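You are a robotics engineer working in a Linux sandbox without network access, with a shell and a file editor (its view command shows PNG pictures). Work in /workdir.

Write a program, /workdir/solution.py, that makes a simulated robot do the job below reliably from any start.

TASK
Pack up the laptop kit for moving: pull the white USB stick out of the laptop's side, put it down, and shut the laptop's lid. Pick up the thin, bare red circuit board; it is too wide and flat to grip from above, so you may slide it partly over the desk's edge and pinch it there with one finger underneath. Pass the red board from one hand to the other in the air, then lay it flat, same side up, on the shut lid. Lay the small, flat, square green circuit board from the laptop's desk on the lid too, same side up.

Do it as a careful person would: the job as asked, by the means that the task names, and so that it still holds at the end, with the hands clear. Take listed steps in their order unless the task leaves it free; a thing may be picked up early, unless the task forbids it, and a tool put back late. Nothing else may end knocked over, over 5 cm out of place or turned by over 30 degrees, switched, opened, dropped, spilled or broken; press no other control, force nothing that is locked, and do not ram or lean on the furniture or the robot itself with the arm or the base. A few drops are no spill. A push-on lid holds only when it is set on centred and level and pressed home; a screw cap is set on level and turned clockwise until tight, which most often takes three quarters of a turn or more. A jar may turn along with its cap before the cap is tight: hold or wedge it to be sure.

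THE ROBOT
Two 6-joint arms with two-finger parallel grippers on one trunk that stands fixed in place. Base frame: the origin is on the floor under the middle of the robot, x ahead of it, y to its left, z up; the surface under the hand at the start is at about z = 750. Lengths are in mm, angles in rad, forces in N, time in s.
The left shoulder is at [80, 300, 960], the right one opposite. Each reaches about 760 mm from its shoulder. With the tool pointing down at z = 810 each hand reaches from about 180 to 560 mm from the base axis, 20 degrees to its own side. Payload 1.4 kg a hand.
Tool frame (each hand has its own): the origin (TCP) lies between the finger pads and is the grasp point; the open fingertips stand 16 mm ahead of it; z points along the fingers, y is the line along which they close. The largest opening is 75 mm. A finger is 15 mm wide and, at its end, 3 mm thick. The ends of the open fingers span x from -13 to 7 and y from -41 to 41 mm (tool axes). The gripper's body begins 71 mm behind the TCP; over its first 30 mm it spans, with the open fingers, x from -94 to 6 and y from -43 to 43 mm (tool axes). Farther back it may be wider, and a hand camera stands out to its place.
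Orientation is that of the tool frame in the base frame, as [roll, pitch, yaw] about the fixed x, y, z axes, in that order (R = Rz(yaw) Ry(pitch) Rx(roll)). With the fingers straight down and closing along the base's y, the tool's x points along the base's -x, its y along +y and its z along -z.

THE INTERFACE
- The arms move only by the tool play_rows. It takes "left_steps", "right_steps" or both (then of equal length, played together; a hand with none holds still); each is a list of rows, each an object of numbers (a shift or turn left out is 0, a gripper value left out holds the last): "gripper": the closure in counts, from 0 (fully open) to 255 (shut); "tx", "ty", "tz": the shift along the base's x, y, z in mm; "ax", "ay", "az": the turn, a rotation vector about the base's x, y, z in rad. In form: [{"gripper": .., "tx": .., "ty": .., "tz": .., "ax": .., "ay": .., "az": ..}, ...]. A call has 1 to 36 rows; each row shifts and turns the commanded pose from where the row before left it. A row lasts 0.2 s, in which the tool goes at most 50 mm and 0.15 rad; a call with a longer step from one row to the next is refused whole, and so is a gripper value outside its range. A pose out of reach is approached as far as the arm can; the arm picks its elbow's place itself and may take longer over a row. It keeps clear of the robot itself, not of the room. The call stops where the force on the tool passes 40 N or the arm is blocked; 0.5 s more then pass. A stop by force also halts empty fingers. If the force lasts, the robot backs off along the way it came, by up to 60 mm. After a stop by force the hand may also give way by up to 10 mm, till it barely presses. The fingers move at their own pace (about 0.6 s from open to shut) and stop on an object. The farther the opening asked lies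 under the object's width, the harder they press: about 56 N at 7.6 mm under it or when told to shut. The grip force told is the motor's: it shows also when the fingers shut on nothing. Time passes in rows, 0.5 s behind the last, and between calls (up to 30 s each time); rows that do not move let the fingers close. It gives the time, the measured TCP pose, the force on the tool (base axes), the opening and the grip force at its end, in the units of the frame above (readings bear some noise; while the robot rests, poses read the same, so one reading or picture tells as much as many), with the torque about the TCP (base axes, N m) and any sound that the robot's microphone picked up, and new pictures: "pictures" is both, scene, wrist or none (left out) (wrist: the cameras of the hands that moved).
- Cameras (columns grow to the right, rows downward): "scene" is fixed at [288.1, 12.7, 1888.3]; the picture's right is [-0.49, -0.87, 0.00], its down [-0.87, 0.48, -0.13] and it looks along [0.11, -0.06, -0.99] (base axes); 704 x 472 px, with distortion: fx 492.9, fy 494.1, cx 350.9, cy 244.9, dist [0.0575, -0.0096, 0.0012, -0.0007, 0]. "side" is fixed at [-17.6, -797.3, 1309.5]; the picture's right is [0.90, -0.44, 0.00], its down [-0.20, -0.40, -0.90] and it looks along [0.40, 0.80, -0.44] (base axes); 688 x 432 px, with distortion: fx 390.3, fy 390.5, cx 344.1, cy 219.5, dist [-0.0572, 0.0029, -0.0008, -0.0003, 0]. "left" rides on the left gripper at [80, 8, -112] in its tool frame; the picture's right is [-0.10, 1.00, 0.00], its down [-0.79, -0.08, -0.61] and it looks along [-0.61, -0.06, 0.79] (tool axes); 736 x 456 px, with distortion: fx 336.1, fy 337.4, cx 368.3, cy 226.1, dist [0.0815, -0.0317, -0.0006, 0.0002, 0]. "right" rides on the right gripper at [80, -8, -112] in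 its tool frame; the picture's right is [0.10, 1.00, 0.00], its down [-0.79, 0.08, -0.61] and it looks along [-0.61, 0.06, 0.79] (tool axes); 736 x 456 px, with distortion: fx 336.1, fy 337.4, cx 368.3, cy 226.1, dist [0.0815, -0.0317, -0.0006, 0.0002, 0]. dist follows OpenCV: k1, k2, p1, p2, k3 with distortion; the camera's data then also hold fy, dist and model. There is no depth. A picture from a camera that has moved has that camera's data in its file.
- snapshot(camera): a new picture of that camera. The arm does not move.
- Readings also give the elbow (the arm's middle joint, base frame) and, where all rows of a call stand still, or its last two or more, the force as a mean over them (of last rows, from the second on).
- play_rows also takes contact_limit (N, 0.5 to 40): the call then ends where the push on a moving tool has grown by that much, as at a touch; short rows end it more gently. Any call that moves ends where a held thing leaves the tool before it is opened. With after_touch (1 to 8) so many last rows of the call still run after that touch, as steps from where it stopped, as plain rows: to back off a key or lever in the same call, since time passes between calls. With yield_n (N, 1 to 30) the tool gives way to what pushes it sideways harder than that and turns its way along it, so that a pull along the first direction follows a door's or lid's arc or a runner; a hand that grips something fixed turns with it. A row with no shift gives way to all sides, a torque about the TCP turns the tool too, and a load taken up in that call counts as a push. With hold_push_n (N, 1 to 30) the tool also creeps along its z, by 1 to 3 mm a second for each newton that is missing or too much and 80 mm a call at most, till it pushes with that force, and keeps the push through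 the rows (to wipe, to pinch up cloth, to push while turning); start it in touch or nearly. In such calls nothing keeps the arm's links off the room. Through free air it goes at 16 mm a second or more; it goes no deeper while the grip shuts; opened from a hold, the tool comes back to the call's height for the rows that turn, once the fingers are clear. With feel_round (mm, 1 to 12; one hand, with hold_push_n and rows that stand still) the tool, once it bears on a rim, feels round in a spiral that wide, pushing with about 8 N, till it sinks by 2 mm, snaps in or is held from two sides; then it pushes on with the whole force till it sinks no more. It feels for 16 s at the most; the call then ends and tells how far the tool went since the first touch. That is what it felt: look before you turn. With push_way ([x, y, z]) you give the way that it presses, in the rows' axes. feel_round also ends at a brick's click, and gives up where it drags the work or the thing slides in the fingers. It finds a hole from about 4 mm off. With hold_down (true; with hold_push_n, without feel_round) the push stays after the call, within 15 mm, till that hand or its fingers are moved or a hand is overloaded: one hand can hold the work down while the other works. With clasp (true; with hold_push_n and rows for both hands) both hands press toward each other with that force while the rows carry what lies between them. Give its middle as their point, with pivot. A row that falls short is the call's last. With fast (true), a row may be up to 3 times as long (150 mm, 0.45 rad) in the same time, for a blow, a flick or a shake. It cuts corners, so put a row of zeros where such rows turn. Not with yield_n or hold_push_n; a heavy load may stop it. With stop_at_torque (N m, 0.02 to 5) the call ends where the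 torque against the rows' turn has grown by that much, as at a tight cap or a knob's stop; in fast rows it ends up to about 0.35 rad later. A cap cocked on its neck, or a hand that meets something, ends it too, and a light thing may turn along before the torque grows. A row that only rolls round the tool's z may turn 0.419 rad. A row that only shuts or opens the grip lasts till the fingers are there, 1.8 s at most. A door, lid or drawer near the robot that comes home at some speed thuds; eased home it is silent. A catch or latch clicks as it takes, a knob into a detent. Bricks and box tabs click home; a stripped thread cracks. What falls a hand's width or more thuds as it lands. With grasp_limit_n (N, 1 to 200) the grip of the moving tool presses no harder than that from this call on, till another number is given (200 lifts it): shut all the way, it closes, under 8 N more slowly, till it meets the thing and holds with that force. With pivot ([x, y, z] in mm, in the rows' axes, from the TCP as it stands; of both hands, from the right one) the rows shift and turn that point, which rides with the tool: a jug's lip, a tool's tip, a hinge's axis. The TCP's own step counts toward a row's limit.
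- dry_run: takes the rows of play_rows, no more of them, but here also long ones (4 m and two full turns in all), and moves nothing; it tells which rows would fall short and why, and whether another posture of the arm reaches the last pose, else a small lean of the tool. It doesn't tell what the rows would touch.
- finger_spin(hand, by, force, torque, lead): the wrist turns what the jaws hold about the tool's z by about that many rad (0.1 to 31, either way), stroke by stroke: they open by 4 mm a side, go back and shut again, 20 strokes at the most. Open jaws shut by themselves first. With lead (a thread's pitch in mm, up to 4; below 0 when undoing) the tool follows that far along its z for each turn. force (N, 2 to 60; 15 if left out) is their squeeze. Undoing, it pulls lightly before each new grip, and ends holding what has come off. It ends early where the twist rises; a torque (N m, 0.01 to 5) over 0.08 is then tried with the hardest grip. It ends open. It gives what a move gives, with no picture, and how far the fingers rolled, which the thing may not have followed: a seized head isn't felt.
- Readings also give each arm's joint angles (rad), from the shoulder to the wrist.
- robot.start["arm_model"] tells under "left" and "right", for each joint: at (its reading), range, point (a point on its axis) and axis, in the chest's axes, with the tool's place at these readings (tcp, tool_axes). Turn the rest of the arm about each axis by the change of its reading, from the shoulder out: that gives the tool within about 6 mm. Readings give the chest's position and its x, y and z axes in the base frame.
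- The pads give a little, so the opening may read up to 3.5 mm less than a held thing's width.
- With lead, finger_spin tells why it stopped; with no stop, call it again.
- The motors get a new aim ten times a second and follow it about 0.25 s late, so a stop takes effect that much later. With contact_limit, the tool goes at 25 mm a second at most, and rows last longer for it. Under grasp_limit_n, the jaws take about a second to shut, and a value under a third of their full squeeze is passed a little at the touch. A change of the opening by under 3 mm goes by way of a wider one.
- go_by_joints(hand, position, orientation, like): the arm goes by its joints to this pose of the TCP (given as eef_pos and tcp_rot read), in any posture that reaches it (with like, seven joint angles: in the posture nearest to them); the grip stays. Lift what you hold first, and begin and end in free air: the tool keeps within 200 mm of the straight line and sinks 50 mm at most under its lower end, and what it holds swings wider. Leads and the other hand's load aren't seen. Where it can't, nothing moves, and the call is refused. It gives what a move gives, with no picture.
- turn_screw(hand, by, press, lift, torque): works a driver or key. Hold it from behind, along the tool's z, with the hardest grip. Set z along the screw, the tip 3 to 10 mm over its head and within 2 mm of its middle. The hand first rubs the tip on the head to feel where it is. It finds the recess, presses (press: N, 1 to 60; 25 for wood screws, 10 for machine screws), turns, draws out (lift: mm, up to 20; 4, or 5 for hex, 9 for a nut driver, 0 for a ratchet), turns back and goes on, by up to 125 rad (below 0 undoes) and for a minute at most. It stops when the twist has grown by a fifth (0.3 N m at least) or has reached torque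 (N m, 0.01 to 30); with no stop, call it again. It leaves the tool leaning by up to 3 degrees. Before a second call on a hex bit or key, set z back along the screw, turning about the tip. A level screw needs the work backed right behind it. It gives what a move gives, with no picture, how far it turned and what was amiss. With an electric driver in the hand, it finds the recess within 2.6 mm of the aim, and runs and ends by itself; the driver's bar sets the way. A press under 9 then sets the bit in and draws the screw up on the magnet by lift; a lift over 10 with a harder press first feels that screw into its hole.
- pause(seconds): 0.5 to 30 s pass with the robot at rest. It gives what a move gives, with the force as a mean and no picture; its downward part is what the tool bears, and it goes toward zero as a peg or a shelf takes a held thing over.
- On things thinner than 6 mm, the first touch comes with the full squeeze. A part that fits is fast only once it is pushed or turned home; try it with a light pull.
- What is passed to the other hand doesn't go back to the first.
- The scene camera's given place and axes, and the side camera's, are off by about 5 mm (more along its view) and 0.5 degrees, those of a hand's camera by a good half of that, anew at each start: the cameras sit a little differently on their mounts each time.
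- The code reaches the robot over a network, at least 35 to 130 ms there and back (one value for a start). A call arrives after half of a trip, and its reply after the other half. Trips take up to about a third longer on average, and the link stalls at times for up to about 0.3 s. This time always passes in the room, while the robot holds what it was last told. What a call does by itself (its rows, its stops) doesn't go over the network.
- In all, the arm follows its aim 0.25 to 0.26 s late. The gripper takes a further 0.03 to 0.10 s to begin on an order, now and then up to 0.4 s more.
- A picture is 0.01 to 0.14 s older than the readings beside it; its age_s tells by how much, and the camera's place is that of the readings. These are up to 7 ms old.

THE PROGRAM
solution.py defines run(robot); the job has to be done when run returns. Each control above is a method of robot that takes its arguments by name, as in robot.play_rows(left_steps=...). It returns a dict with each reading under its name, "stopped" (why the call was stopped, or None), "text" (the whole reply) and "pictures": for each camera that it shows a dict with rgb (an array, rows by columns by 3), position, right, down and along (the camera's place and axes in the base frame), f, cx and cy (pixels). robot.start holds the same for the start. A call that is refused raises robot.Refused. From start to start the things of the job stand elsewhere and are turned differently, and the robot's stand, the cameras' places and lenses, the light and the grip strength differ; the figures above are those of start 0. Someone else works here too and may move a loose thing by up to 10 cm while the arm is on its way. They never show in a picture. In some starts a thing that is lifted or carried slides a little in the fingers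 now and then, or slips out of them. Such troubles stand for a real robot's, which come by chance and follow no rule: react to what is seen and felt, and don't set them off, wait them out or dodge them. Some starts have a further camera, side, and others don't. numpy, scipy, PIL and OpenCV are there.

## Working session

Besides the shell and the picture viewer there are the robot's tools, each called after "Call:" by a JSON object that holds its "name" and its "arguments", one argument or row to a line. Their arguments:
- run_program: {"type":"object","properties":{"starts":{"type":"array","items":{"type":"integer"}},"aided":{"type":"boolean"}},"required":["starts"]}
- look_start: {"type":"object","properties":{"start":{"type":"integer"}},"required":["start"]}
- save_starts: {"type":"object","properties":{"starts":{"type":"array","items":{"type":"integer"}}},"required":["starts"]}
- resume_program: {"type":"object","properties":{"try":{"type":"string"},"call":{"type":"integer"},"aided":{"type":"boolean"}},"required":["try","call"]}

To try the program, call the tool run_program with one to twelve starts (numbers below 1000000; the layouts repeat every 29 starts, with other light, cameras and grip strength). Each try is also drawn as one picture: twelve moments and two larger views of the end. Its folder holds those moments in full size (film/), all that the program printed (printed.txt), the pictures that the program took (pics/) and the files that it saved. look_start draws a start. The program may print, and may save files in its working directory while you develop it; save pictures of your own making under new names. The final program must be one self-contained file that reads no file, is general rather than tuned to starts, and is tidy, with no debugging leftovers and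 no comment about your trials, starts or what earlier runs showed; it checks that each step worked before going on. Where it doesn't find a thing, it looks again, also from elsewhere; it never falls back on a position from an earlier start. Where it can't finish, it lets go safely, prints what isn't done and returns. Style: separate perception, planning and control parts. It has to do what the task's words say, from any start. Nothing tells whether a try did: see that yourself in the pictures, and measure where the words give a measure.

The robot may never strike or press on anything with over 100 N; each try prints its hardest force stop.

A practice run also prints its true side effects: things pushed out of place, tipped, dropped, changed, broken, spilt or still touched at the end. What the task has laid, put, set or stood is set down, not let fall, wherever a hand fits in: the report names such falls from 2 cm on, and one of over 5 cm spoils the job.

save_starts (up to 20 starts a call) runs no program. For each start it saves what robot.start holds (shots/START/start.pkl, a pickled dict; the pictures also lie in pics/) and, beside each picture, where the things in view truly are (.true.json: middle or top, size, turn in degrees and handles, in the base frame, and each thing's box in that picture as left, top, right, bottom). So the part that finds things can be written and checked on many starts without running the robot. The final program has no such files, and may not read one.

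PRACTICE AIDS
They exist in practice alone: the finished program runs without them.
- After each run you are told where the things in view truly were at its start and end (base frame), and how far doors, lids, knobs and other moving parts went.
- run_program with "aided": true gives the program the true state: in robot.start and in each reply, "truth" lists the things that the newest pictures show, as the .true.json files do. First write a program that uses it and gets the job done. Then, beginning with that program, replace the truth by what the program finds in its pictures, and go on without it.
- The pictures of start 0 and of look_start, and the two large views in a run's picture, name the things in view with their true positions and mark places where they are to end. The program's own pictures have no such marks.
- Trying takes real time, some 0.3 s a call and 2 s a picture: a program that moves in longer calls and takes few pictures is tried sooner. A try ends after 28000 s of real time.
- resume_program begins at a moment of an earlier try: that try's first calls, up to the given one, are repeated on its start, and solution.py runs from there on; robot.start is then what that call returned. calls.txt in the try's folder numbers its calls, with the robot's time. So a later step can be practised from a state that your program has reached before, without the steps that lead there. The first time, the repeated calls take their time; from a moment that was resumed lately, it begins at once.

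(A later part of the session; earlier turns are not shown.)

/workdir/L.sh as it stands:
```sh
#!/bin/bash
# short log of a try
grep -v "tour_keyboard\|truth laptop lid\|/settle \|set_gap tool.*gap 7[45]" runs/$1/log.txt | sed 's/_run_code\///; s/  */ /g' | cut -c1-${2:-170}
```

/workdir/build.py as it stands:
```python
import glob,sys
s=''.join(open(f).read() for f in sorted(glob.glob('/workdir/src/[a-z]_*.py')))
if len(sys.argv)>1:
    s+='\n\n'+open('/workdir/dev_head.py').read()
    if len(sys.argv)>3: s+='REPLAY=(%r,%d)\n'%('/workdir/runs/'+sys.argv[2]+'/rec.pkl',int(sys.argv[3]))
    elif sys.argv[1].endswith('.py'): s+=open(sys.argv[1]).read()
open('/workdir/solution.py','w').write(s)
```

```bash
cd /workdir && python3 build.py; ./L.sh $(basename $(ls -d runs/*_start2011 | tail -1)) 180 | sed -n '/shut_lid\/park/,/slide_red\/glide/p' | grep -v "truth white\|truth bare\|find_board red\|find_board.* - (\|clutter\|survey/travel" | awk '!/truth/ || !seen[$0]++' | head -90
```

```text
#62 t134 l shut_lid/park/travel tool [330.4 328.8 899.3] miss [-0.4 1.2 0.7] F [-0.5 -1.8 -2.2] gap 0.2 
 truth control board [364.0, -447.0, 755.0] -87.0 0 
#66 t137 r pass_red/survey/look tool [ 250.8 -340.3 954.9] miss [-0.8 0.3 0. ] F [2.8 0.4 1.4] gap 75.0 
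 find_desk_edge [ 215.5 -355. 750. ] yaw 0.3 tilt 0.0 (0.1s)
#68 t140 r pass_red/survey/look tool [ 333.8 -339.7 953.1] miss [ 1.2 -0.3 1.8] F [-4.5 -1.1 -0.2] gap 75.0 
#70 t142 r pass_red/survey/look tool [ 399.5 -340.2 953.8] miss [0.5 0.2 1.2] F [-3.7 -0.5 -1.2] gap 75.0 
#72 t146 r pass_red/survey/look tool [ 338.7 -150.6 954.8] miss [1.3 0.6 0.2] F [2.3 0.5 1.2] gap 75.0 
#74 t149 r pass_red/survey/look tool [ 408.8 -201.4 955. ] miss [ 1.2 1.4 -0. ] F [-3.7 0.1 -0.7] gap 75.0 
#76 t153 r pass_red/survey/look tool [ 318.8 -469. 955.6] miss [ 1.2 -0.9 -0.7] F [-4.1 2.4 -2.1] gap 75.0 
 find_board green z755 [ 362.6 -450.1 754.6] yaw -86.1 tilt 0.0 [24 24 15 13] (0.1s)
 best_of pinch the red board 18.8 n 75 k 71
 plan_pinch dip 28 at [ 196.1 -480.1 752.3] (1.0s)
 best_of slide the red board 17.9 n 8 k 0
 free_spot [ 424. -468. 754.6] yaw 0.0 tilt 0.0 (0.1s)
 best_of take the green board 15.0 n 16 k 0
#78 t159 r pick_up/take/travel tool [ 360.2 -449.8 803. ] miss [ 2.3 -0.3 -0.4] F [-1. 1. 1.5] gap 75.0 
 truth control board [312.0, -433.0, 755.0] -92.0 0 
#79 t160 r take/check_board/look tool [ 360.2 -449.8 803. ] miss [ 2.3 -0.3 -0.4] F [-1.1 0.8 2.4] gap 75.0 
!!! TROUBLE the green board is not where it should be
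#82 t166 r recover/park/travel tool [ 327.7 -330.2 900. ] miss [ 2.2 0.2 -0.1] F [ 6.5 -0.5 0.6] gap 75.0 
#85 t169 r pass_red/survey/look tool [ 250.3 -340.2 956.3] miss [-0.4 0.2 -1.3] F [3. 0. 1.3] gap 75.0 
#87 t172 r pass_red/survey/look tool [ 337. -340.9 955.6] miss [-2. 0.9 -0.6] F [-4.8 0.4 -1.2] gap 75.0 
 find_board green z755 [ 313.7 -434.3 754.5] yaw -92.1 tilt 0.0 [24 14 0 21] (0.1s)
#89 t174 r pass_red/survey/look tool [ 398.7 -341.1 955.2] miss [ 1.3 1.1 -0.2] F [-4. -0.2 -1.4] gap 75.0 
 best_of pinch the red board 18.8 n 75 k 71
 plan_pinch dip 28 at [ 196.1 -480.1 752.3] (1.0s)
 best_of slide the red board 17.9 n 8 k 0
 free_spot [ 376. -500. 754.6] yaw 0.0 tilt 0.0 (0.1s)
 best_of take the green board 15.0 n 16 k 0
#91 t180 r pick_up/take/travel tool [ 312.4 -433.9 801.9] miss [ 1.3 -0.4 0.7] F [0.6 0.9 1.8] gap 75.0 
#92 t181 r take/check_board/look tool [ 312.4 -433.9 801.9] miss [ 1.3 -0.4 0.7] F [-0.3 1.1 1.4] gap 75.0 
 find_board green z755 [ 311.1 -436. 756.1] yaw -92.3 tilt 0.3 [24 20 24 24] (0.1s)
#93 t182 r take/close_on/set_gap tool [ 311.9 -433.7 801.5] miss [ 1.8 -0.6 1.2] F [-0.6 0.3 1.2] gap 63.8 
#94 t184 r take/close_on/glide tool [ 308.8 -434.4 779.7] miss [ 2.2 -1.4 0.6] F [-1.2 0. 1.7] gap 63.8 
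#97 t187 r take/close_on/glide tool [ 310.4 -435.9 767.7] miss [ 0.5 0. -1.5] F [0. 0.9 2.4] gap 63.8 
#98 t189 r close_on/grip/set_gap tool [ 309.1 -435.4 767.4] miss [ 1.9 -0.5 -1.2] F [ 1.1 -0.5 2.5] gap 43.1 
 best_of lay the green board 20.0 n 8 k 0
 plan_lay [ 376. -500. 754.6] yaw 0.0 tilt 0.0 (0.1s)
#99 t196 r put_down/carry/glide tool [ 376.2 -500.8 778.7] miss [-0.3 0.9 -0. ] F [ 1.7 -1.5 -0.4] gap 43.1 
#100 t198 r put_down/set_down/glide tool [ 376.3 -499.3 767.4] miss [-0.4 -0.6 -4.7] F [-2. 0.8 4.4] gap 43.1 
#101 t199 r let_go/release/set_gap tool [ 376.1 -497. 767.8] miss [-0.3 -2.9 -5.1] F [-0.3 1.2 4.7] gap 61.0 
#102 t201 r set_down/let_go/glide tool [ 377.1 -497.9 771.9] miss [-1.3 -1.9 2.7] F [ 0.8 -0.5 -1.7] gap 61.0 
#103 t202 r set_down/let_go/glide tool [ 378.2 -498.9 801.2] miss [-2.4 -1. 1.5] F [ 1.9 0.2 -2.5] gap 61.0 
 truth control board [376.0, -498.0, 755.0] -1.0 0 
#105 t204 r put_down/check_board/look tool [ 379.1 -499.6 803.3] miss [-3.2 -0.3 -0.6] F [ 2.3 -1.8 -2. ] gap 75.1 
 find_board green z755 [ 374. -501.5 756.7] yaw -0.8 tilt 0.0 [24 23 24 22] (0.1s)
#107 t207 r slide_red/take/travel tool [ 348.3 -346.3 804.1] miss [ 1.1 0.2 -0.4] F [-0.5 -1.1 1.5] gap 75.1 
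#108 t208 r take/check_board/look tool [ 348.3 -346.3 804.1] miss [ 1.1 0.2 -0.4] F [ 0.2 -0.5 1.1] gap 75.1 
#109 t210 r take/close_on/glide tool [ 352.2 -337.9 787.5] miss [-0.2 0.9 -0.8] F [-0.1 -0.8 1.5] gap 75.1 
#110 t211 r close_on/ease_to/glide tool [ 351. -336.5 775.4] miss [ 0.9 -0.5 -1.7] F [-0.8 1.1 0.9] gap 75.1 
#111 t213 r close_on/ease_to/glide tool [ 350.3 -348.2 775.5] miss [ 0.7 -0.8 -1.8] F [ 1. 1.1 -0.7] gap 75.1 
#112 t216 r take/close_on/glide tool [ 351.2 -352.5 768. ] miss [-1.7 -0.4 -1. ] F [-4.8 1.9 0.8] gap 75.1 
#113 t217 r close_on/grip/set_gap tool [ 352.6 -353. 767.8] miss [-3.1 0.1 -0.8] F [0. 1. 1.6] gap 69.0 
#114 t221 r pass_red/slide_red/glide tool [ 233.1 -453. 770.7] miss [-0.1 -1.9 0.1] F [ 3.4 -2.2 -1.4] gap 69.0 
```

```bash
cd /workdir && sed -n '88,128p' runs/031_start2011/calls.txt | cut -c1-90 | paste - - - - | column -t -s$'\t'; python3 - <<'E'
import cv2,numpy as np
ims=[]
for n in (114,118,139,141,143,153,155,158,161):
    im=cv2.resize(cv2.imread(f'runs/031_start2011/pics/{n:03d}_right.png'),(460,285));cv2.putText(im,str(n),(5,22),0,.8,(0,0,255),2);ims.append(im)
cv2.imwrite('v/slip2011.png',np.vstack([np.hstack(ims[i:i+3]) for i in (0,3,6)]))
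E
```

```text
bash: column: command not found
```

View /workdir/v/slip2011.png

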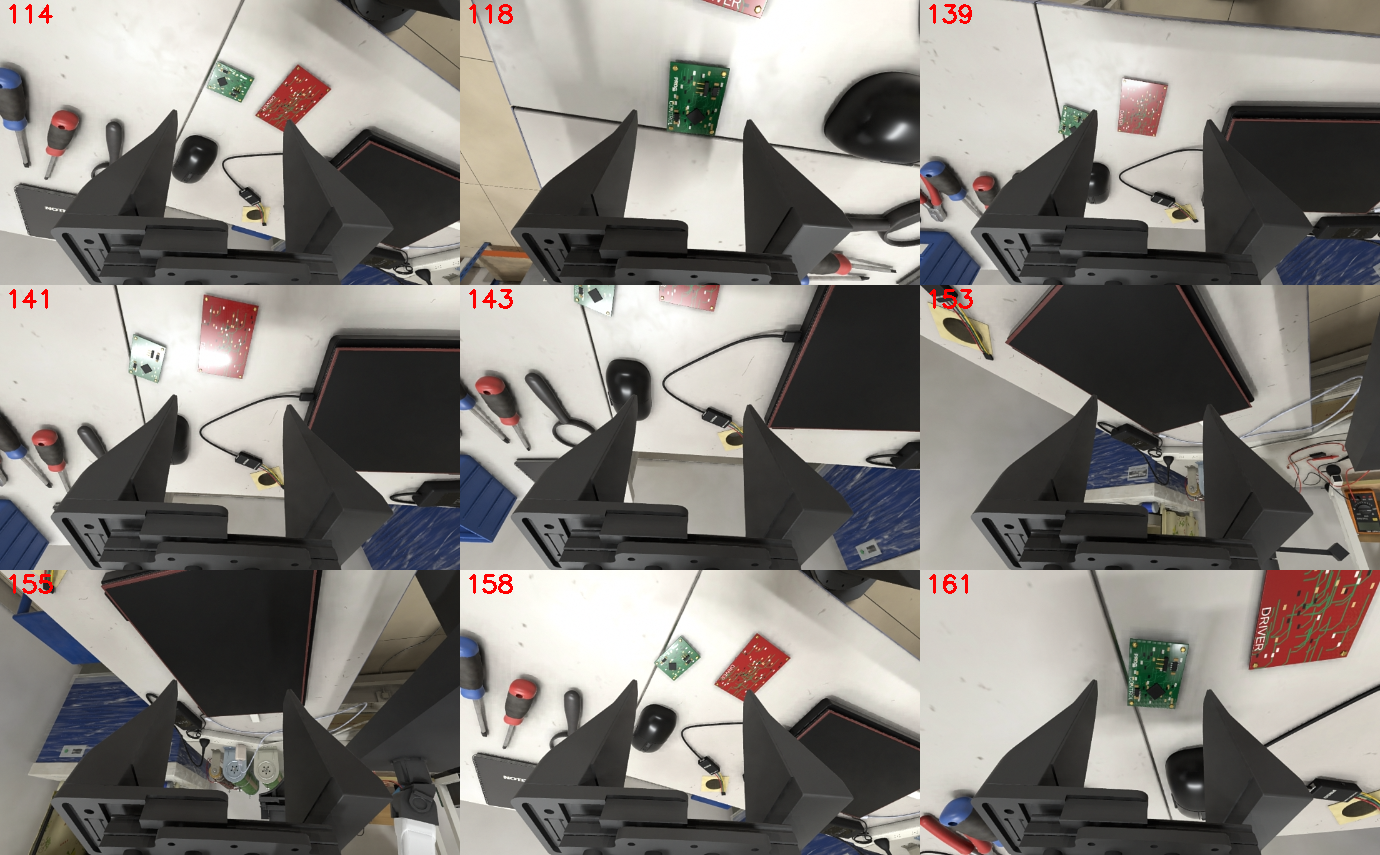

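```bash
cd /workdir && md5sum solution.py good_v3.py && wc -l solution.py && ls && ls src && diff -r src src_v3 && echo same
```

```text
89ce91711cff877e022090c3feaae535  solution.py
89ce91711cff877e022090c3feaae535  good_v3.py
1795 solution.py
L.sh
R.py
S.py
build.py
calfit.pkl
cands.pkl
dev_013.py
dev_018.py
dev_head.py
dry.py
errors.pkl
fault_counter
good_v1.py
good_v2.py
good_v3.py
kin.py
lib.py
mc.py
mont.py
old_job.py
pics
plot.py
runs
shots
solution.py
src
src_v2
src_v3
start0
sub.py
t1.py
t10.py
t11.py
t12.py
t13.py
t14.py
t15.py
t16.py
t17.py
t18.py
t19.py
t2.py
t20.py
t21.py
t22.py
t23.py
t3.py
t30.py
t31.py
t32.py
t33.py
t34.py
t35.py
t36.py
t4.py
t40.py
t41.py
t42.py
t43.py
t44.py
t45.py
t46.py
t47.py
t48.py
t49.py
t5.py
t50.py
t51.py
t52.py
t6.py
t60.py
t61.py
t62.py
t63.py
t64.py
t65.py
t7.py
t70.py
t8.py
t9.py
tab.py
v
x1.py
x10.py
x2.py
x3.py
x4.py
x5.py
x6.py
x7.py
x8.py
x9.py
a_head.py
b_see.py
c_arm.py
d_plan.py
e_grips.py
f_control.py
g_look.py
h_job.py
same
```

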